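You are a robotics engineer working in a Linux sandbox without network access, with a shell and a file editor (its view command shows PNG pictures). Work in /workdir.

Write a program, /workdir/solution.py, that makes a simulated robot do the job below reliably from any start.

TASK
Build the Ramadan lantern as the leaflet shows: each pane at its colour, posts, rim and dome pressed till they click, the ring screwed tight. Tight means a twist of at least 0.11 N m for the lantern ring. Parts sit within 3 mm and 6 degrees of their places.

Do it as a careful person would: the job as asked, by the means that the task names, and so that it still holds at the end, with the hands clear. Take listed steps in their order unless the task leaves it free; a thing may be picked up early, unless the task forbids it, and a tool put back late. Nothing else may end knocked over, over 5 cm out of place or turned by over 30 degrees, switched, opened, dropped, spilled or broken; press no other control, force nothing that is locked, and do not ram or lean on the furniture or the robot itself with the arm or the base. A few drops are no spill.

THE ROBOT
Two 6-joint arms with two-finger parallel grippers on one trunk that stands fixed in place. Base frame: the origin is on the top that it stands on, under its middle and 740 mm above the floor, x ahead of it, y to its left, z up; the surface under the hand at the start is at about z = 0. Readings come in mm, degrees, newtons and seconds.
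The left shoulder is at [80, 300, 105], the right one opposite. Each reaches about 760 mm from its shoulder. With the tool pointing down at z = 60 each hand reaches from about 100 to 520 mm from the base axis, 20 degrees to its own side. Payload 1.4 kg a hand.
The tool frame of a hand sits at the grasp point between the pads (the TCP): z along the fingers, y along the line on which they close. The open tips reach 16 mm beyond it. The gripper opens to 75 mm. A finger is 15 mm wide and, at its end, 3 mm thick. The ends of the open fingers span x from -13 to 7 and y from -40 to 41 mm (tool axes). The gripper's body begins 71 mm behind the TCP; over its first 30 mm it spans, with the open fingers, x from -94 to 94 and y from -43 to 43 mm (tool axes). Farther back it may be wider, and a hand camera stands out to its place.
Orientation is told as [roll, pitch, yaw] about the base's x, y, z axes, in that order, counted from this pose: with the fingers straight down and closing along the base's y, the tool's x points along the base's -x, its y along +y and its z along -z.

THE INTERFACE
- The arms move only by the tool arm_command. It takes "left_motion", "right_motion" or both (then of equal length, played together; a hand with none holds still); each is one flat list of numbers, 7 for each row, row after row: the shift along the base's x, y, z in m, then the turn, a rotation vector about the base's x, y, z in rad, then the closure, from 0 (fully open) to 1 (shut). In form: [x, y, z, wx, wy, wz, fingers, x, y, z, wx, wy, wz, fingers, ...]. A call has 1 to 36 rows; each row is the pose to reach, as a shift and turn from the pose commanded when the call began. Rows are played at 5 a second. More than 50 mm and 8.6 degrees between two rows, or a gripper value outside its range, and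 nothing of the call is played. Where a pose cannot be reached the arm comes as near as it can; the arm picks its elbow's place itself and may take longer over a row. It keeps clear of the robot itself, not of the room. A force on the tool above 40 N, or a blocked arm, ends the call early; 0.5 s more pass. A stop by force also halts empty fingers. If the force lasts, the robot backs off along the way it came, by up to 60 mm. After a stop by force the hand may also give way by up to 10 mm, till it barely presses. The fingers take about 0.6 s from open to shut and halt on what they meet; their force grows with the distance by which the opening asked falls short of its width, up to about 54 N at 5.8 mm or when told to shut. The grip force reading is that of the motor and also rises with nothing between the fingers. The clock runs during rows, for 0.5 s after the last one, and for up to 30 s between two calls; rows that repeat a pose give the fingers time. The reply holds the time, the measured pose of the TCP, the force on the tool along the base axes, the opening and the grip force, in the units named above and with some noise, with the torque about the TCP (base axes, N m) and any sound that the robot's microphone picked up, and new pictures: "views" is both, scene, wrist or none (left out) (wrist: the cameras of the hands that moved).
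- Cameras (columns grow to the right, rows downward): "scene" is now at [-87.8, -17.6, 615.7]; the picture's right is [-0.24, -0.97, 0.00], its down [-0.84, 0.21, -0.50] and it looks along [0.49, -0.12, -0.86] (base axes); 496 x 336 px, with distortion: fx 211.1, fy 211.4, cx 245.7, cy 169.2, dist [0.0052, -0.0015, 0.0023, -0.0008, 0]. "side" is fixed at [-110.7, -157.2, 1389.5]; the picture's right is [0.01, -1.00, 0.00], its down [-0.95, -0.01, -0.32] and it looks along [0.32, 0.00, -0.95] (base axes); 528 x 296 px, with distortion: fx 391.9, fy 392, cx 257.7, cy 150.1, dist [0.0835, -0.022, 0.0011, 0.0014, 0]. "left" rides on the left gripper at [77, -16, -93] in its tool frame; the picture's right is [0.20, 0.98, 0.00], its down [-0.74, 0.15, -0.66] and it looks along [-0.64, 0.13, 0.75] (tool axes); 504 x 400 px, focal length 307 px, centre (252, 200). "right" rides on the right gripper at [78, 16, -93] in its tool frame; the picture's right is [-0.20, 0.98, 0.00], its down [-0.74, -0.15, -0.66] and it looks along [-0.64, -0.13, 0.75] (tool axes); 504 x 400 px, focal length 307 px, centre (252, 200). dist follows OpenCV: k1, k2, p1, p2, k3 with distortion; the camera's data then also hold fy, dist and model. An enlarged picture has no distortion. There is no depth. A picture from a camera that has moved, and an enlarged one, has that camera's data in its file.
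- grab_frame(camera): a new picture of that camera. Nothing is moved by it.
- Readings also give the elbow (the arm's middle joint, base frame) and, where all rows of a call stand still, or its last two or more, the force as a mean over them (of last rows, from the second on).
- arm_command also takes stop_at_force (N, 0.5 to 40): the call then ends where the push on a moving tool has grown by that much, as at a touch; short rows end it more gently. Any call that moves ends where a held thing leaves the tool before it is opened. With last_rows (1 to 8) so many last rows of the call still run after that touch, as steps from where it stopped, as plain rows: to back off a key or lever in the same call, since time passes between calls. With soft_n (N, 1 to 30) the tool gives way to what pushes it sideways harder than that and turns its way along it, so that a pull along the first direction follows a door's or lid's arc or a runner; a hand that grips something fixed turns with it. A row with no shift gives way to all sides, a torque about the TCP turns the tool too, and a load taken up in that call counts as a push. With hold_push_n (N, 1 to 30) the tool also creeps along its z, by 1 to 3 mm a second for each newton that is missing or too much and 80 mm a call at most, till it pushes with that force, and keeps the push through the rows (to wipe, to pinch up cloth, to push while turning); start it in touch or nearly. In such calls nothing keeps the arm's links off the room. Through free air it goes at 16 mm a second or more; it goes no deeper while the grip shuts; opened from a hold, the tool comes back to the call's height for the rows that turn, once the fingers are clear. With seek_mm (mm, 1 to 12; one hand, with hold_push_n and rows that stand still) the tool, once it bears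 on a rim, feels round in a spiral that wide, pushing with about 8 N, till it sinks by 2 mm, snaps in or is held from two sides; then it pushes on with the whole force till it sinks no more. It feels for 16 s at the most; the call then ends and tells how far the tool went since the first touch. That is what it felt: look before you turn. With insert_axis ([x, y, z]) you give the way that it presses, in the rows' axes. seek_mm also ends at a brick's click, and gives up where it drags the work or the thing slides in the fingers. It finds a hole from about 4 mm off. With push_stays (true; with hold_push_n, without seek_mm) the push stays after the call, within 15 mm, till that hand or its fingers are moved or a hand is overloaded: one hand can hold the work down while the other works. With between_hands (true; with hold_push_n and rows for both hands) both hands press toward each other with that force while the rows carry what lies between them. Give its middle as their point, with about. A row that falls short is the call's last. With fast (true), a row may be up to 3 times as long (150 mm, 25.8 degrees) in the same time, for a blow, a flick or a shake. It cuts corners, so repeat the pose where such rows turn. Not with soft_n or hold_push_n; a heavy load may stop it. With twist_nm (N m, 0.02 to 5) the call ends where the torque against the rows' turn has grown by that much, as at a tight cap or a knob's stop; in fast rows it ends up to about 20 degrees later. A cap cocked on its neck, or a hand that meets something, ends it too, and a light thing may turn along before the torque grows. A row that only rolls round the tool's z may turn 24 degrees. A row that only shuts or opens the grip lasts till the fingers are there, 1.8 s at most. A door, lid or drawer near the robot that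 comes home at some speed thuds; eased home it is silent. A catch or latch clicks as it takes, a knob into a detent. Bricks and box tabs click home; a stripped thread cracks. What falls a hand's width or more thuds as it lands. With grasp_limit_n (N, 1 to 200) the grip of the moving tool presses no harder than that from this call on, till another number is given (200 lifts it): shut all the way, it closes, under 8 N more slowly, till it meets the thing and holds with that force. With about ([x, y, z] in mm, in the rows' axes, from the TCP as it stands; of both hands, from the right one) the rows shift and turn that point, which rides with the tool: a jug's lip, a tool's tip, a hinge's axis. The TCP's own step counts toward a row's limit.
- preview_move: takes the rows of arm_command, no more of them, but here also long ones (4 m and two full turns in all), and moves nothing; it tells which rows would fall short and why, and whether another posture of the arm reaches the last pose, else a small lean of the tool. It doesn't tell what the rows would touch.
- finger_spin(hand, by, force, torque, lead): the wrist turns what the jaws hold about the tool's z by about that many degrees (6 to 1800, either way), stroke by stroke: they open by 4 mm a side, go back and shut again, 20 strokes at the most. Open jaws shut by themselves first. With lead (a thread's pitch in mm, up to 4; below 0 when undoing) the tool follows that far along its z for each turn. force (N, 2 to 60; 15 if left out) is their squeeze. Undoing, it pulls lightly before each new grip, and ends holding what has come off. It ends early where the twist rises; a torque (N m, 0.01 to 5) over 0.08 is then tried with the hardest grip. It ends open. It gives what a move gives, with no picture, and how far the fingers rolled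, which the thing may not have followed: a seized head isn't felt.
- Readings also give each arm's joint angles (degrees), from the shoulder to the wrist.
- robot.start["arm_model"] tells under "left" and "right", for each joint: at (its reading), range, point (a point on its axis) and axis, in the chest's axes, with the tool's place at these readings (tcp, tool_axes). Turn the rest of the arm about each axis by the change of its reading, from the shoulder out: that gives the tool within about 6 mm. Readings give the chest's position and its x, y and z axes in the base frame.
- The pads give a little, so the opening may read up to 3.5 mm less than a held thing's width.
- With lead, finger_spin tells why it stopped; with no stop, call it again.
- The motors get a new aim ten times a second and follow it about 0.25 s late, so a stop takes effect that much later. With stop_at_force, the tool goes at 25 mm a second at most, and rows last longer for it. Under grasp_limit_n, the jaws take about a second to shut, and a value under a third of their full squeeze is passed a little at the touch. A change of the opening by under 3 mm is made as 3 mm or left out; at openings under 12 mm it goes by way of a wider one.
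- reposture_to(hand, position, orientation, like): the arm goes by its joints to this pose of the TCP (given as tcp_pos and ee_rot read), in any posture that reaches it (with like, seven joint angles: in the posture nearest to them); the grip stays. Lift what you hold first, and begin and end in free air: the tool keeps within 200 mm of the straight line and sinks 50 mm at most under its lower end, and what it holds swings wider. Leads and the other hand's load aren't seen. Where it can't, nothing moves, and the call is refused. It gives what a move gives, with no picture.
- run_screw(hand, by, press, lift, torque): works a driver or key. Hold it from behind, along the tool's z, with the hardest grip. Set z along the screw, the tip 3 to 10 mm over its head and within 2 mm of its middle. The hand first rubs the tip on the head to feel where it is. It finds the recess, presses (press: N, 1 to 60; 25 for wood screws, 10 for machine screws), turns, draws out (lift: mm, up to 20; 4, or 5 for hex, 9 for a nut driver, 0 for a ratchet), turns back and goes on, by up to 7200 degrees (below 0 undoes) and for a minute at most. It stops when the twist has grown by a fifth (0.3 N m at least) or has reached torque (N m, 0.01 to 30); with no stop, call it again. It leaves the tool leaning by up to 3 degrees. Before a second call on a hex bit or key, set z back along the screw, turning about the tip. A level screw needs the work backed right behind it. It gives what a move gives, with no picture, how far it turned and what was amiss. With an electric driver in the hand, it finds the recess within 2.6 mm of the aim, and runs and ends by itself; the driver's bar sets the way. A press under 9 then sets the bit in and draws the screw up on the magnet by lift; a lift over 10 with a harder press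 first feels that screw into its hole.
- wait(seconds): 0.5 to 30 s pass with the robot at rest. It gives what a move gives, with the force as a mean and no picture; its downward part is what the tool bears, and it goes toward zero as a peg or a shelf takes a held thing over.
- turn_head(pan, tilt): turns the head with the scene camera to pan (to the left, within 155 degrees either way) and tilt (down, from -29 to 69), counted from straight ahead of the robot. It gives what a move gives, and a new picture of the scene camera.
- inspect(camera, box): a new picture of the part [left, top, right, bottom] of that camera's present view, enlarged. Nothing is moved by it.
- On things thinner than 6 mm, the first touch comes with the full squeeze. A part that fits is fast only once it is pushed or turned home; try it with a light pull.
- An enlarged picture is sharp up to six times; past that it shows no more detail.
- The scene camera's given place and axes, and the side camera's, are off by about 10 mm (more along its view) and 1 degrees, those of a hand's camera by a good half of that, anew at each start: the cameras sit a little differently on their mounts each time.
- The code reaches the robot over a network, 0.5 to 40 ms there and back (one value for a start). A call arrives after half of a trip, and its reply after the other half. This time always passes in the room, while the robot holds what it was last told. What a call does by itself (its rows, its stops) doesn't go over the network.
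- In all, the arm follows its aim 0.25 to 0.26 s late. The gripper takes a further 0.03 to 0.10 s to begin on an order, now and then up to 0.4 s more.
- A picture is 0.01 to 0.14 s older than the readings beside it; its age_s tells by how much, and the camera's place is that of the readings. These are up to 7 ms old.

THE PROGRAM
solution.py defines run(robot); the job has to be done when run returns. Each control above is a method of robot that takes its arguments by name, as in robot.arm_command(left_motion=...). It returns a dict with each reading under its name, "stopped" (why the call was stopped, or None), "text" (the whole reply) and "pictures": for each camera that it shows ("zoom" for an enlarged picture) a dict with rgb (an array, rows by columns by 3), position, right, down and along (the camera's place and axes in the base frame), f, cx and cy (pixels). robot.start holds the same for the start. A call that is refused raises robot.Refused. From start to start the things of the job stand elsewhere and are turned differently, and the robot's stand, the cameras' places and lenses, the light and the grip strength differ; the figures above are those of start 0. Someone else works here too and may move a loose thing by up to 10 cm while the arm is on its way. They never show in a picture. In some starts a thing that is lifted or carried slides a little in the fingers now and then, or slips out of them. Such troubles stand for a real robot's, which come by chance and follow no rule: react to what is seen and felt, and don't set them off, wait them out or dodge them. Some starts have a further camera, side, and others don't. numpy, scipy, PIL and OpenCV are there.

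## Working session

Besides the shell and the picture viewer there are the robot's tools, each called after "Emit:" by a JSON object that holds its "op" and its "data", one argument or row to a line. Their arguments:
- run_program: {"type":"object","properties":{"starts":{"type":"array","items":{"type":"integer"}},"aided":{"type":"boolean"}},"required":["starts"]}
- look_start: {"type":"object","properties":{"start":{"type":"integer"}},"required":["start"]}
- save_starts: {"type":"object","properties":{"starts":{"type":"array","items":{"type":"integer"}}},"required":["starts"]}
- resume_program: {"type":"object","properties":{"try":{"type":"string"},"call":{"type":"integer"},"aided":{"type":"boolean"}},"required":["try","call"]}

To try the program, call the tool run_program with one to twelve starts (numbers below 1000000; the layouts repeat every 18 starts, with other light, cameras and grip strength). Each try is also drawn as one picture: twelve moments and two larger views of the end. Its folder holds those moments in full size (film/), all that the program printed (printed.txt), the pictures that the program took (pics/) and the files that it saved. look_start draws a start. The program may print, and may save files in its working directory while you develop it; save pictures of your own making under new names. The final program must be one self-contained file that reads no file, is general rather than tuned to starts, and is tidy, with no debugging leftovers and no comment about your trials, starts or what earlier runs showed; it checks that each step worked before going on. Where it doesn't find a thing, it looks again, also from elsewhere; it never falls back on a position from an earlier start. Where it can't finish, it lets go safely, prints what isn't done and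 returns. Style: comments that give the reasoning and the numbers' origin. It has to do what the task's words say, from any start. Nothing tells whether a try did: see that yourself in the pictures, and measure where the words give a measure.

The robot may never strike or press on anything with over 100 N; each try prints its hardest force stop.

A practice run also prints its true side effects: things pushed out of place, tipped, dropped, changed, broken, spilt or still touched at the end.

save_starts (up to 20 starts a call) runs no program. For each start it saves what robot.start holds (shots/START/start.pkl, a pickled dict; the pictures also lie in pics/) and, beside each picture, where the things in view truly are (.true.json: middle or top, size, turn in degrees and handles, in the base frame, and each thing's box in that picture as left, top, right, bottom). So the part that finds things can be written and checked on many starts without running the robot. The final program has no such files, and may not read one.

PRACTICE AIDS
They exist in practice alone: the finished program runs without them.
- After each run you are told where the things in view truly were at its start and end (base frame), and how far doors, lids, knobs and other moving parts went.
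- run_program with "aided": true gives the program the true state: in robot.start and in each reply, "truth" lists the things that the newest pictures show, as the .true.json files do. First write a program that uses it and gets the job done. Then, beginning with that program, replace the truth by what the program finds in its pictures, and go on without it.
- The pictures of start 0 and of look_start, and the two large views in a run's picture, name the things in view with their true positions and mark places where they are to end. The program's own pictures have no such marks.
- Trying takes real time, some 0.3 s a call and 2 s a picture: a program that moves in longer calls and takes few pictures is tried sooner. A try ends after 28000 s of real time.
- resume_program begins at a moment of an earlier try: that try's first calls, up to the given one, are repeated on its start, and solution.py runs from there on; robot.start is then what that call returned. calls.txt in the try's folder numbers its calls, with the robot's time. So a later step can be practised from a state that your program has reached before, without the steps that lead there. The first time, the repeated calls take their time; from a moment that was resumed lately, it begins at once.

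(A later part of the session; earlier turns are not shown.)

```bash
cd /workdir && cat dev/steps.py
```

```text
# ---------------------------------------------------------------- making room, and putting things right

def free_hands(cell):
    """Take any push off, let go of what is better not lifted, and get out of tight places."""
    for arm in cell.arms.values():
        part = arm.held
        if arm.push.any() and not (part and part.clicked):
            arm.relax()
        if part and (arm.width < 0.4 * arm.held_width or part not in cell.parts or part.clicked):
            let_go(arm, 12)
        elif clearance(arm, arm.joints)[0] < 8 or part and part.T[2, 3] < 15:
            with contextlib.suppress(Trouble):
                arm.line(shifted(z=25) @ arm.T if part else approach(arm.T, 30))


def recover(cell, thing):
    """After a failed step, get the hands clear and find out where the thing is."""
    free_hands(cell)
    arm = cell.hand_with(thing)
    if arm and arm.manner is thing.across:
        set_aside(arm)
    elif arm or thing.holder is cell.base:
        return
    if thing.T is not None:
        arm = cell.nearest_arm(thing)
        if thing.taken_from[0] in cell.racks and thing.is_over(*thing.taken_from):       # it may have dropped back
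            cell.set_in(thing, *thing.taken_from)
        if thing.holder:
            if not look_over(arm, thing.holder):
                locate(cell, thing.holder)
            if look_over(arm, thing):
                return
        elif thing.is_over(cell.base, thing.seat):
            check_base(cell)
            thing.T = cell.base.T @ thing.seat
            if turn_to(arm, apply(thing.T, thing.middle), (170, 260), [thing]) and check_seat(arm, thing, 6):
                return
        elif abs(apply(thing.T, thing.points)[:, 2].min()) < 8 and look_over(arm, thing):
            return
    locate(cell, thing)


def has_gone(cell, thing):
    """Whether the head has a good sight of the thing's place, and the thing is not there."""
    found = glance(cell, 'scene', thing, shift=(6, 6, 3))
    return found.shown > 30 and found.share < 0.3 or found.good(0.6) and norm((found.T - thing.T)[:3, 3]) > 10


def check_base(cell):
    if has_gone(cell, cell.base):
        locate(cell, cell.base)


def check_table(cell):
    """Someone else works here too: find anew whatever is no longer at its place on the table."""
    for thing in [cell.base] + cell.parts:
        if thing.holder is None and not cell.hand_with(thing) \
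                and (thing.T is None or apply(thing.T, thing.points)[:, 2].min() < 8 and has_gone(cell, thing)):
            locate(cell, thing)


def persist(cell, thing, step, tries=5):
    """Do a step with a thing; after each failure, take stock and begin it again."""
    for attempt in range(tries):
        try:
            note('=====', getattr(step, '__name__', 'pull'), thing.name, attempt, DBG['time'])
            if attempt:
                recover(cell, thing)
            return step(cell, thing)
        except (Trouble, ValueError) as trouble:        # the sums end in the latter where there is nothing to reckon with
            print('%s: %s' % (thing.name, trouble))
            note('TROUBLE', thing.name, trouble, where(trouble))
    raise Trouble('no success with the %s in %d tries' % (thing.name, tries))


def in_the_way(cell, site, spots, radius):
    """Whether things of this radius at these spots would stop the base on its way to the site, or crowd it there."""
    gaps = cdist(np.atleast_2d(spots)[:, :2], np.linspace(cell.base.T[:2, 3], site[:2], 12))
    # 160 mm leave the gripper's body room beside the finished lantern.
    return (gaps.min(1) < np.minimum(cell.base.radius + radius + 10, gaps[:, 0] - 1)) | (gaps[:, -1] < 160)


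def free_spots(cell, part, arm, count):
    """Spots on the table, some way apart, that have room for the part and suit this arm."""
    spots = block(np.arange(160, 420, 15), np.arange(-560, 440, 15), (0,))
    room = table_gaps(cell, spots, [part], part.radius + 70) - part.radius
    cost = np.abs(np.linalg.norm(spots - arm.shoulder, axis=1) - 250) + 0.3 * cdist(spots, part.T[None, :3, 3])[:, 0] - 2 * room
    cost[(room < 15) | in_the_way(cell, cell.site[:3, 3], spots, part.radius + 10)] = np.inf
    chosen = []
    while len(chosen) < count and np.isfinite(cost.min()):
        chosen.append(spots[np.argmin(cost)])
        cost[np.linalg.norm(spots - chosen[-1], axis=1) < 50] = np.inf
    return np.reshape(chosen, (-1, 3))


def put_down(arm, goals):
    """Set the held part on the table in one of these poses."""
    T = goals[easiest(arm, shifted(z=4) @ goals, 21)]
    arm.travel(shifted(z=25) @ T @ inv(arm.grip))
    arm.line(shifted(z=5) @ T @ inv(arm.grip))
    arm.line(shifted(z=-4) @ T @ inv(arm.grip), step=2, touching=True)
    let_go(arm).T = T


def set_aside(arm):
    """Set the held part on a free spot of the table, as it is held."""
    spots = shifted(*free_spots(arm.cell, arm.held, arm, 6).T)
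    rest = arm.held.rests[-1] if arm.manner is arm.held.across else arm.held.resting(arm.held.T)
    put_down(arm, (spots[:, None] @ rz(np.arange(0, 360, 20)) @ rest).reshape(-1, 4, 4))


def shift(cell, part, arms=None):
    """Move a part to a free spot, turned so that one of these arms can easily take it. Tells whether any grasp would do."""
    goals, (hold, rest) = [], (part.across, part.rests[-1]) if part.fallen else (part.hold, part.rests[0])
    for arm in arms or cell.arms.values():
        poses = (shifted(*free_spots(cell, part, arm, 5).T)[:, None] @ rz(np.arange(0, 360, 30)) @ rest).reshape(-1, 4, 4)
        score = ease_at(arm, poses[:, None] @ hold.poses, hold.opening, [part]).max(1)
        goals += list(poses[score > score.max(initial=-np.inf) - 4])
    if not goals:
        raise Trouble('there is no free spot for the %s' % part.name)
    goals = np.array(goals)
    arm = grab(cell, part, [part.hold] + part.spare, goals, 25)
    if arm:
        put_down(arm, goals)
        if not see(arm, part):
            raise Trouble('the %s is not where it was set down' % part.name)
    return arm is not None


def slide(cell, thing, hold, goal, force):
    """Pinch a thing that is too big to lift, and drag it over the table to the goal.

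    It takes about so many newtons, which the arm is asked for beforehand; later it is asked for what it took."""
    own = [thing] + cell.parts_in(thing)
    scores = np.array([np.minimum(ease_at(arm, thing.T @ hold.poses, hold.opening, [thing]),
                                  ease_at(arm, goal @ hold.poses, hold.opening, own)) - hold.costs for arm in cell.arms.values()])
    if np.isinf(scores.max()):
        raise Trouble('no hand can drag the %s' % thing.name)
    i, k = np.unravel_index(np.argmax(scores), scores.shape)
    arm, moment = list(cell.arms.values())[i], 0.0
    note('slide', thing.name, arm.hand, scores.max(), thing.T, goal)
    arm.other.park()
    if not look_over(arm, thing):
        raise Trouble('the %s is not where it was' % thing.name)
    take(arm, thing, hold, hold.poses[k])
    try:
        for _ in range(14):
            way, spin = (goal[:3, 3] - thing.T[:3, 3]) * (1, 1, 0), wrap(heading(goal[:, 0]) - heading(thing.T[:, 0]))
            left, centre = max(norm(way), 2 * abs(spin)), arm.grip[:3, 3]
            note('drag', thing.T, left, force, moment, arm.width, arm.force)
            if left < 8:
                break
            share = min(1.0, 30 / left)
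            there = shifted(*thing.T[:2, 3] + share * way[:2]) @ rz(heading(thing.T[:, 0]) + share * spin)
            arm.line(there @ inv(arm.grip), push=arm.torques(np.r_[force * way / left, 0, 0, moment], centre), touching=True)
            behind = (there - thing.T)[:3, 3] @ unit(way)       # the arm gives by about 8 mm for each newton here
            force, moment = np.clip(force + behind / 8, 0, 14), np.clip(arm.wrench(centre)[5], -0.7, 0.7)
        arm.relax()
    finally:
        let_go(arm, 12, hold.lead)
        cell.put(thing, level(thing.T))
    if not look_over(arm, thing):
        raise Trouble('the %s is not where it was dragged' % thing.name)


def best_pull(cell, rack, parts):
    """Where the rack lets these parts be taken most easily. It stays within 40 mm of its place, where 50 are allowed."""
    def gap(T):
        edges = np.vstack([np.linspace(*corners, 12) for corners in rack.points[::2].reshape(2, 2, 3)])
        return table_gaps(cell, apply(T, edges), [rack] + cell.parts_in(rack), 5.0).min()

    def merit(T):
        cell.put(rack, T)
        scores = [choose_grasp(cell.arms.values(), part, [part.hold] + part.spare * (part.holder is None), None, 0).score
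                  for part in parts]
        away = norm((T - rack.home)[:2, 3])
        note('pull', sixes(inv(rack.home) @ T), np.array(scores))
        return np.clip(scores, -60, 15).sum() - 0.3 * away - 500 * (away > 46) + 5 * (T is start)

    start, yaws = rack.T, (0, -12, 12) if rack is cell.racks[0] else (0,)       # a post turns in its hole, a pane does not
    goals = [rack.home @ rz(bend) @ shifted(distance) @ rz(yaw - bend)
             for distance, bend, yaw in itertools.product((24, 32, 40), range(0, 360, 30), yaws)]
    goal = max([start] + [T for T in goals if gap(T) > min(gap(start), 3)], key=merit)
    cell.put(rack, start)
    return None if goal is start else goal


def pull_rack(cell, rack, parts):
    """Pull a rack, if that helps much in taking these parts from it or from beside it."""
    if not look_over(cell.nearest_arm(rack), rack):
        raise Trouble('the %s is not where it was' % rack.name)
    rack.home = rack.T if rack.home is None else rack.home
    while cell.parts_in(rack) and (goal := best_pull(cell, rack, parts)) is not None:
        # The handle is a pane or post near the rack's middle, taken low, so that the rack neither turns nor tips.
        handle = min(cell.parts_in(rack), key=lambda p: abs(p.seat[1, 3]))
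        length, width, _ = np.ptp(handle.points, axis=0)
        poses = handle.seat @ rz([0, 180])[:, None] @ held_at((-0.2 * length, 0, 42), [35, 42, 50])
        slide(cell, rack, Hold(poses, 0.0, width + 12, width, lead=80), goal, 1.5)
        if norm((rack.T - rack.home)[:2, 3]) < 46:
            break


def make_room(cell, part):
    """No grasp fits round a part, so move its nearest neighbour."""
    def gap(thing):
        return box_gap(apply(inv(thing.T), part.T[None, :3, 3]).T, thing.points)[0]

    neighbour = min((t for t in cell.racks + cell.parts if t is not part and t.holder is None and t.T is not None), key=gap)
    if gap(neighbour) > 110:
        raise Trouble('no hand can take the %s' % part.name)
    persist(cell, neighbour, functools.partial(pull_rack, parts=[part]) if neighbour in cell.racks else shift, 2)


# ---------------------------------------------------------------- the steps of the leaflet

def choose_site(cell):
    """Where the base is to stand: near enough to the left arm for all six slots, and to the right for the top parts.

    From 320 and 380 mm on, the arms have to lean more and more. The panes' racks are on the left, so a
    corner of the base is to point at that shoulder: then each slot takes a pane with a moderate roll of the wrist."""
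    base, sites = cell.base, block(np.arange(190, 271, 10), np.arange(-30, 71, 10), (0,))
    sites = np.vstack([sites, base.T[:3, 3] * (1, 1, 0)])
    left, right, drag = cdist([cell.left.shoulder, cell.right.shoulder, sites[-1]], sites)
    loose = [part for part in cell.parts if part.holder is None]
    cost = np.maximum(left - 320, 0) / 10 + np.maximum(right - 380, 0) / 10 + 0.01 * drag \
        + np.maximum(150 - table_gaps(cell, sites, [base] + loose, 150.0), 0) / 10 + np.maximum(190 - sites[:, 0], 0) \
        + [3 * sum(in_the_way(cell, site, part.T[:3, 3], part.radius)[0] for part in loose) for site in sites]
    site, yaw = sites[np.argmin(cost)], heading(base.T[:, 0])
    return shifted(*site) @ rz(yaw + wrap(heading(site - cell.left.shoulder) - yaw, 60))


def set_base(cell, base):
    def off_site(leeway=1.0):
        off = sixes(inv(cell.site) @ base.T)
        return norm(off[:2]) > 14 * leeway or abs(wrap(off[5], 60)) > 8 * leeway

    check_table(cell)
    cell.site = choose_site(cell)
    note('site', cell.site, base.T)
    for part in cell.parts:
        if part.holder is None and in_the_way(cell, cell.site[:3, 3], part.T[:3, 3], part.radius)[0]:
            if not persist(cell, part, shift):
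                raise Trouble('the %s cannot be moved out of the way' % part.name)
    if off_site():
        # One finger goes into the candle's well, the other outside a flat of the base.
        poses = base.alike[:, None] @ held_at((0, (WELL_SIDE + BASE_SIDE) / 2, BASE_TOP - 8), [0, 8], (0, 0, TIP))
        slide(cell, base, Hold(poses, 0.0, 66, 52.5), cell.site, 6.0)
    if not off_site(1.6) and cdist(np.array(cell.marks)[:, :2], base.T[None, :2, 3]).min() > 30:
        calibrate(cell, base, 3)        # the arms' errors matter most where the lantern is built
        check_base(cell)
    if off_site(1.6):
        raise Trouble('the base is not at its site')


def fetch(cell, part, hover, turns=None):
    """Take a part for the lantern, if need be after setting it down afresh. Returns the arm and the seat, turned to suit it."""
    seats = part.place @ (part.alike if turns is None else turns)
    goals, givers = cell.base.T @ seats, None
    for _ in range(4):
        if part.fallen:
            givers = [arm.other for arm in cell.arms.values()
                      if np.isfinite(ease_at(arm, goals[:, None] @ part.hold.poses, part.hold.opening, [part], hover)).any()]
            givers = [arm for arm in givers if arm is not part.poor_giver] or givers
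            arm = grab(cell, part, [part.across], None, 0, givers)
        else:
            arm = grab(cell, part, [part.hold], goals, hover)
        if arm:
            arm = pass_on(arm, goals, hover) if arm.manner is part.across else arm
            part.seat = seats[easiest(arm, goals, hover)]
            return arm, part.seat
        if part.holder or not shift(cell, part, givers):
            make_room(cell, part)
    raise Trouble('no hand can take the %s for the lantern' % part.name)


def set_candle(cell, candle):
    arm, seat = fetch(cell, candle, 35)
    bring(arm, shifted(z=35) @ seat)
    any(lower(arm, seat, 4) for _ in pecks(arm, shifted(z=BASE_TOP - WELL_FLOOR) @ seat))
    leave(arm, 19)


def set_pane(cell, pane):
    """A pane goes in corner first, slides to the slot's end and then stands up, which needs no exact heading."""
    def slanted(along, height, slant=6.0):
        return seat @ shifted(21 + along, 0, height) @ ry(slant) @ shifted(-21)

    arm, seat = fetch(cell, pane, 30)
    top = BASE_TOP - WELL_FLOOR
    bring(arm, shifted(z=32) @ seat)
    for _ in pecks(arm, slanted(-3, top - 0.5), (21, 0, 0), likely=0.3):
        way = slanted(4, top - 4.5), slanted(4, top - 4.5, 0), slanted(0, top - 11, 0)
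        arm.line(*[tool_for(arm, T) for T in way], step=2, touching=True)
        note('stood', offset(arm, seat), arm.force)
< truncated lines 295-350 >
...ell, dome):
    arm, seat = fetch(cell, dome, 20)
    bring(arm, shifted(z=20) @ seat)
    any(press(arm, seat, (12, 20, 27, 34)) for _ in pecks(arm, shifted(z=COLLAR_TOP - RIM_PLATE) @ seat))
    leave(arm, 17)


def set_crown(cell, crown):
    arm, seat = fetch(cell, crown, 30)
    crown.model = crown_model(False)
    bring(arm, shifted(z=30) @ seat)
    any(lower(arm, seat, 2) for _ in pecks(arm, shifted(z=STUD_TOP - KNOB_TOP) @ seat))
    leave(arm, 16)


def turning_range(arm, ring, grasp, opening):
    """The middle and the width (degrees) of the widest range through which the arm can turn this grasp on the stud."""
    yaws = np.arange(0, 360, 5)
    poses = arm.cell.base.T @ shifted(z=5) @ ring.place @ rz(yaws) @ grasp
    ok = ease(arm, poses, opening, [ring]) + 0.03 * np.abs(ik(arm.hand, poses)[:, 5]) > 9
    runs = [np.cumprod(np.roll(ok, -k)).sum() for k in range(len(yaws))]
    return yaws[np.argmax(runs)] + 2.5 * (max(runs) - 1), 5.0 * (max(runs) - 1)


def set_ring(cell, ring):
    """Hold the ring by its nut, bear on the stud with it and turn till the thread has caught."""
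    arm, _ = fetch(cell, ring, 15, rz(np.arange(0, 360, 10)))
    middle, width = turning_range(arm, ring, inv(arm.grip), arm.width)
    note('range', middle, width)
    start, sweep = ring.place @ rz(middle + min(40, width / 2)), min(80, width)
    entry = shifted(z=RING_ENTRY) @ start
    bring(arm, shifted(z=20) @ start)
    for _ in range(6):
        hover(arm, shifted(z=2.5) @ entry)
        arm.line(tool_for(arm, shifted(z=-3) @ entry), step=1.5, touching=True)
        arm.line(tool_for(arm, shifted(z=-3) @ entry), step=0.5, push=downward(arm, 3), touching=True)
        measure(arm, ring)
        off = offset(arm, start)
        note('on stud', off, arm.force)
        if norm(off[:2]) < 4:       # the turning also rubs it toward the middle, where it drops over the stud
            for turned in np.linspace(0, sweep, 5)[1:]:
                height = min(off[2], offset(arm, start)[2]) - 1
                way = [tool_for(arm, shifted(z=height) @ start @ rz(-a)) for a in (turned - sweep / 8, turned)]
                arm.line(*way, step=6, push=downward(arm, 3), touching=True)
            note('turned', offset(arm, start))
        arm.relax()
        # The arm is so soft here that a pull of 1.5 N lifts a ring that has not caught by over 5 mm.
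        before = offset(arm, start)[2]
        arm.line(shifted(z=2) @ arm.T, step=1, push=downward(arm, -1.5), touching=True)
        rise = offset(arm, start)[2] - before
        measure(arm, ring)
        off = offset(arm, start)
        note('pulled', rise, off, arm.force)
        arm.relax()
        if rise < 2.5 and norm(off[:2]) < 2.5 and off[2] < RING_ENTRY - 0.5:
            ring.seat = shifted(z=RING_ENTRY - 3) @ start @ rz(off[5])
            return leave(arm, 30)       # wide enough to pass the loop
        arm.line(shifted(z=max(RING_ENTRY + 5 - off[2], 1)) @ arm.T, step=3)
    raise Trouble("the ring's thread does not catch")


def tighten(cell, ring):
    """Screw the ring down in quarter turns, taking its loop by the faces and by the edges in turn."""
    def tool(yaw):
        return cell.base.T @ shifted(z=height) @ ring.place @ rz(yaw) @ grasp

    def sweep(first, last, **options):
        arm.line(*[tool(yaw) for yaw in np.linspace(first, last, int(abs(first - last) / 8) + 2)[1:]], rest=0, **options)

    def hand_yaw():
        return end + wrap(heading((inv(cell.base.T @ ring.place) @ arm.T @ inv(grasp))[:, 0]) - end)

    def twist():
        return arm.torque[2] + np.cross(arm.T[:3, 3] - ring.T[:3, 3], arm.force)[2] / 1000

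    def creep():
        """Go on in small steps. The reading is up to 0.1 N m too high, and rises by 0.016 N m a degree once the
        ring is seated; so 5 degrees past a steady 0.15 N m, the twist is between 0.13 and 0.25 N m."""
        first, firm = hand_yaw(), 0
        for yaw in np.arange(first - 1.5, max(first - 25, end - 4), -1.5):
            arm.line(tool(yaw), step=3, touching=True)
            firm = firm + 1 if twist() >= 0.15 else 0
            note('creep', yaw, hand_yaw(), twist(), arm.width)
            if arm.width < arm.held_width - 0.5:        # the loop is working its way out of the pads
                return firm > 0
            if firm == 2:
                arm.line(tool(yaw - 5), step=3, touching=True)
                note('final', hand_yaw(), twist(), arm.width)
                return True
        return False

    grasp = held_at((0, 0, RING_LOOP), 60, (0, 0, 10))
    arm = max(cell.arms.values(), key=lambda arm: turning_range(arm, ring, grasp, 60)[1])
    end = turning_range(arm, ring, grasp, 60)[0] - 50
    note('range', arm.hand, turning_range(arm, ring, grasp, 60))
    seat = inv(ring.place) @ ring.seat
    height, yaw = seat[2, 3], heading(seat[:, 0])
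    arm.closure = 1 - 60 / FULL_OPENING
    arm.travel(approach(tool(end + 45), 40))
    for stroke in range(48):        # the thread has under 7 turns of 1 mm
        if stroke % 3 == 0:
            found = measure(arm, ring, 0 if stroke else 4)
            if not found.good(0.4):
                ring.holder = None
                raise Trouble('the ring is not seen on its stud')
            seat = inv(cell.base.T @ ring.place) @ found.T
            # Each picture tells the height to 1.5 mm only, but the thread tells exactly how it changes.
            height, yaw = height + (seat[2, 3] - height) / min(2 + stroke / 3, 5), heading(seat[:, 0])
        begin = end + 8 + (yaw - end - 8) % 90
        if stroke:
            sweep(hand_yaw(), begin, step=14)
        else:
            arm.line(approach(tool(begin), 40), tool(begin))
        arm.fingers(0)
        note('stroke', stroke, height, yaw, begin - end, arm.width, apply(arm.T, (0, 0, 10)) - apply(tool(begin), (0, 0, 10)))
        ring.holder = None
        arm.hold(ring, inv(arm.T) @ cell.base.T @ shifted(z=height) @ ring.place @ rz(yaw))
        try:
            if not (2 < arm.width < 8 or 33 < arm.width < 39):
                raise Trouble('the fingers missed the ring')
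            try:
                sweep(begin, end, step=14 if height > 2.5 else 7, touching=True, twist_nm=0.12,
                      push=downward(arm, 1.5 if height > 5 else 0))
                resists = twist() >= 0.15
            except Stopped:
                resists = True
            note('   end', hand_yaw() - end, twist(), arm.force, arm.width, resists)
            tight = resists and creep() and height < 3
            if arm.push.any():
                arm.relax(1)
        finally:
            turned = begin - hand_yaw()
            height, yaw, arm.held = height - turned / 360, yaw - turned, None
            cell.set_in(ring, cell.base, shifted(z=height) @ ring.place @ rz(yaw))
            arm.fingers(60)
        if tight:
            with contextlib.suppress(Trouble):
                sweep(hand_yaw(), end + 45, step=14)
                arm.line(approach(arm.T, 40))
            return
    raise Trouble('the ring does not get tight')


# ---------------------------------------------------------------- the job

class Part(Thing):
    """A part of the lantern: its place on the base, the step that sets it there, and how it is taken.

    The spare holds are only for moving it on the table. A part that can fall over has a hold across it for that
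    case, and then its last rest is the lying one."""

    def __init__(self, name, model, turns, place, step, hold, spare=(), across=None, clicks=False, rests=(np.eye(4),)):
        super().__init__(name, model, turns=turns, rests=rests)
        self.place, self.step, self.hold, self.spare, self.across, self.clicks = place, step, hold, list(spare), across, clicks
        self.spins = step is set_ring
        self.poor_giver = None      # the arm that has failed to pass it to the other one
        if step is set_pane:        # a pane is the same either way up
            self.alike = np.vstack([self.alike, shifted(z=PANE_HEIGHT) @ ry(180) @ self.alike])

    @property
    def fallen(self):
        return self.across is not None and abs(self.T[2, 2]) < 0.5


def make_parts():
    """All parts in the leaflet's order. The more upright the hand, the stiffer the arm, hence the cost of a tilt."""
    def hold(poses, tilts, *sizes):
        tilts = np.array(tilts, float)
        return Hold(poses(tilts), 0.4 * np.abs(tilts), *sizes)

    def lying(height, width, thickness, leans, yaw=0):
        """The holds from above on a lying part, near its foot. With these leans the other hand has room at its top."""
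        def across(leans, rolls):
            depths = thickness / 2 - 0.8 - 5.8 * np.abs(np.sin(np.radians(leans)))      # the fingertips are 11.6 mm wide
            poses = rz(yaw) @ shifted(depths) @ held_at((0, 0, height), 90 + leans, (1.2, 0, TIP)) @ rz(rolls)[:, None]
            return Hold(poses, 0.4 * np.abs(leans), width + 14, width, 2.0)

        return {'across': across(np.array(leans), [0]), 'spare': [across(np.arange(-24, 25, 12), [0, 180])]}

    rim_foot = BASE_TOP + POST_HEIGHT
    crown_foot = rim_foot + RIM_PLATE + KNOB_TOP
    # Close to a wall there is room for the gripper's body only if the hand leans sideways.
    leans, tilts = np.meshgrid((0, -10, 10, -15, 15, -20, 20, -25, 25), np.arange(0, 51, 10))
    candle = Hold(shifted(z=47) @ rx(leans) @ held_at((0, 0, 0), tilts), 0.3 * tilts + 0.5 * np.abs(leans), 33, 22)
    pane = hold(lambda t: held_at((0, 0, PANE_HEIGHT - 12), t), (15, 20, 25, 30, 35, 40, 50), 22, 4)
    # A post is taken by its pin. Beyond a tilt of 30 degrees the hand's camera no longer shows its foot.
    tilts = np.array([10, 15, 20, 25, 30, 35, 42, 50])
    post = Hold(on_axis(POST_HEIGHT, tilts, 2.8), 0.4 * tilts + np.maximum(tilts - 30, 0), 9, 4.6, 2.0)
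    rim = hold(lambda t: np.array([held_at((0, side * COLLAR_OUT, RIM_PLATE + 1.5), t, (7, 0, TIP)) for side in (1, -1)]),
               (10, 20, 30, 40), 16, 2.5)       # by a wall of its collar
    dome = hold(lambda t: rz([0, 20, 40])[:, None] @ on_axis(63, t), (25, 30, 35, 40, 45), 44, 23.8)       # by its knob
    crown = hold(lambda t: on_axis(2.5, t), (30, 35, 40, 45), 54, 34)
    nut = hold(lambda t: rz(90) @ held_at((0, 0, 6), 90 - t, (2.5, 0, 12.5)), (0, 5, 10, 15, 20), 36, 22.4)
    return [
        Part('candle', CANDLE, 24, shifted(z=WELL_FLOOR), set_candle, candle, rests=[np.eye(4), ry(90)],
             **lying(11, 22, 22, (0, -12, 12))),
        *[Part('pane', pane_model('glass'), 2, None, set_pane, pane, rests=[rx(-90)], **lying(15, 42, 4, (12, 18), 90))
          for _ in range(6)],
        *[Part('post', POST, 24, rz(60 * k) @ shifted(PIN_OUT, 0, BASE_TOP), set_post, post,
               clicks=True, rests=[ry(90)], **lying(32, 11, 11, (0, 12))) for k in range(6)],
        Part('rim', RIM, 6, shifted(z=rim_foot), set_rim, rim, clicks=True),
        Part('dome', dome_model(), 6, shifted(z=rim_foot + RIM_PLATE), set_dome, dome,
             [hold(lambda t: rz([0, 30])[:, None] @ on_axis(65, t), (-10, 0, 12), 44, 23.8)], clicks=True),
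        Part('crown', crown_model(True), 24, shifted(z=crown_foot), set_crown, crown,
             [hold(lambda t: on_axis(3.5, t), (-10, 0, 15), 50, 34)]),
        # The ring lies on the edges of its nut and its loop, 12 degrees past the level.
        Part('ring', ring_model(), 2, shifted(z=crown_foot + CROWN_HEIGHT), set_ring, nut,
             [hold(lambda t: shifted(z=6) @ rx(102) @ rz([90, -90])[:, None] @ held_at((0, 0, 0), t, (1, 0, 11)),
                   (-15, 0, 15, 30), 36, 22.4)], rests=[rx(-102)])]


def survey_room(cell, base):
    """Find the walls and the base, and the errors of the arms and cameras by that and by things far from it."""
    cell.lens['scene'] = cell.call('turn_head', pan=0, tilt=52)['pictures']['scene']
    views = head_views(cell)
    find_room(cell, views, cell.leaflet, 8.0)
    locate(cell, base, views)
    calibrate(cell, base, 4)
    views = head_views(cell)
    find_room(cell, views, cell.leaflet, 15.0)
    for thing in cell.racks + [part for part in cell.parts if part.step is set_dome]:
        cell.park()
        if pick_out(cell, thing, views, thing.rests[:1]):
            calibrate(cell, thing, 2)


def survey_table(cell, base):
    """Find all the rest, and which pane belongs in which slot."""
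    views = head_views(cell)
    find_room(cell, views, cell.leaflet, 2.0)
    for thing in cell.racks + sorted((p for p in cell.parts if p.holder is None), key=lambda p: -p.radius):
        locate(cell, thing, views)
    cell.park()
    marks = read_marks(cell)
    for pane, slot in zip(cell.parts_in(cell.racks[0]), match_panes(cell, cell.racks[0], marks)):
        pane.name, pane.model = marks[slot] + ' pane', pane_model(marks[slot])
        pane.place = rz(60 * slot + 30) @ shifted(SLOT_OUT, 0, WELL_FLOOR) @ rz(90)
    base.model, cell.floor = base_model(marks), 0.0


def set_part(cell, part):
    cell.fitting = part
    if part.holder is not cell.base:
        check_table(cell)
        part.step(cell, part)
    if part.step is set_ring:
        tighten(cell, part)


def furnish(cell):
    cell.parts, cell.leaflet = make_parts(), Thing('leaflet', LEAFLET)
    cell.racks = [Thing('pane rack', PANE_RACK), Thing('post rack', POST_RACK)]
    cell.things += cell.parts + cell.racks + [cell.leaflet]
    for rack, step in zip(cell.racks, (set_pane, set_post)):
        for part, y in zip([p for p in cell.parts if p.step is step], RACK_PLACES):
            part.holder, part.seat = rack, shifted(0, y, RACK_FLOOR)


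def in_order(cell):
    """The parts in the leaflet's order. Of panes and posts the far places come first, so that none hides the next one.

    The posts are taken from right to left: the one nearest the leaflet may need its rack pulled, by one of the others."""
    def nearness(place):
        return -norm(apply(cell.base.T, place[:3, 3]) - cell.left.shoulder)

    posts = cell.parts_in(cell.racks[1])
    for post, place in zip(sorted(posts, key=lambda p: p.T[1, 3]), sorted((p.place for p in posts), key=nearness)):
        post.place = place
    steps = [part.step for part in cell.parts]
    return sorted(cell.parts, key=lambda p: (steps.index(p.step), nearness(p.place)))


def build(cell):
    for arm in cell.arms.values():      # the fingertips may begin just between the tops of the panes
        with contextlib.suppress(Trouble):
            arm.line(shifted(z=20) @ arm.T @ ry(-6))
    for step in (survey_room, survey_table, set_base):
        persist(cell, cell.base, step)
    for part in in_order(cell):
        persist(cell, part, set_part)


def clear_hands(cell):
    """Set down what is still held, and park the arms."""
    with contextlib.suppress(Trouble):
        free_hands(cell)
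    for arm in cell.arms.values():
        with contextlib.suppress(Trouble):
            if arm.held:
                set_aside(arm)
        with contextlib.suppress(Trouble):
            arm.park()
```

```bash
cd /workdir && sed -n 290,352p dev/steps.py
```

```text
    bring(arm, shifted(z=32) @ seat)
    for _ in pecks(arm, slanted(-3, top - 0.5), (21, 0, 0), likely=0.3):
        way = slanted(4, top - 4.5), slanted(4, top - 4.5, 0), slanted(0, top - 11, 0)
        arm.line(*[tool_for(arm, T) for T in way], step=2, touching=True)
        note('stood', offset(arm, seat), arm.force)
        if offset(arm, seat)[2] < top - 5.5 and lower(arm, seat, 3):
            break
    leave(arm, 11)


def set_post(cell, post):
    rack = cell.racks[1]
    if len(cell.parts_in(rack)) == 6:       # beside the leaflet or a wall, a post might be had only with a badly tilted hand
        with contextlib.suppress(Trouble):
            persist(cell, rack, functools.partial(pull_rack, parts=cell.parts_in(rack)), 2)
    arm, seat = fetch(cell, post, 15)
    bring(arm, shifted(*14 * unit(seat[:2, 3]), 15) @ seat)
    any(press(arm, seat, (12, 18, 25)) for _ in pecks(arm, shifted(z=PIN_TOP - BASE_TOP) @ seat))
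    leave(arm, 9)


def press_collar(cell, rim):
    """Press on two opposite corners of the rim's collar with the open fingers, which loads all six pins alike."""
    tilts, fingertips = np.array([10, 20, 30, 40]), (4, 0, TIP)
    poses = ((rim.seat @ rim.alike)[:, None] @ rz(90) @ held_at((0, 0, COLLAR_TOP), tilts, fingertips))
    scores = np.array([ease_at(arm, cell.base.T @ poses, FULL_OPENING, [rim], 15) - 0.4 * tilts for arm in cell.arms.values()])
    if np.isinf(scores.max()):
        raise Trouble('no hand can press the rim')
    i, j, k = np.unravel_index(np.argmax(scores), scores.shape)
    arm, on_base = list(cell.arms.values())[i], poses[j, k]
    arm.closure = 0.0
    arm.travel(approach(cell.base.T @ on_base, 25))
    watch(arm, apply(rim.T, rim.middle))
    for height in (10, 4):
        measure(arm, rim)
        arm.settle(shifted(z=height) @ cell.base.T @ on_base, fingertips)
    goal = cell.base.T @ on_base
    arm.line(shifted(z=-3) @ goal, step=2, touching=True)
    for force in (4, 12, 19, 25, 30, 34):       # the robot gives up at 40 N, and presses up to 3 N harder than asked
        arm.line(shifted(z=-1.5) @ arm.T, step=0.8, push=downward(arm, force, fingertips), touching=True)
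        sunk = (apply(goal, fingertips) - apply(arm.T, fingertips))[2]
        note('collar', force, rim.clicked, sixes(inv(goal) @ arm.T), sunk, arm.force, arm.width)
        if rim.clicked or sunk > 6 + 0.3 * force:       # the joints' flex alone makes it seem to sink 0.3 mm a newton
            break
    arm.relax()
    arm.line(approach(arm.T, 35))
    return arm


def set_rim(cell, rim):
    """The rim is held at one side, so it is only laid on the pins with that grip."""
    arm, seat = fetch(cell, rim, 18)
    bring(arm, shifted(z=18) @ seat)
    for _ in pecks(arm, shifted(z=POST_PIN) @ seat):
        if press(arm, seat, (9,), apply(inv(arm.grip), (3, 0, 12))) or -3.5 < offset(arm, seat)[2] < 4.5:
            break
    let_go(arm, 12)
    confirm(arm if rim.clicked else press_collar(cell, rim), rim)


def set_dome(cell, dome):
    arm, seat = fetch(cell, dome, 20)
    bring(arm, shifted(z=20) @ seat)
```

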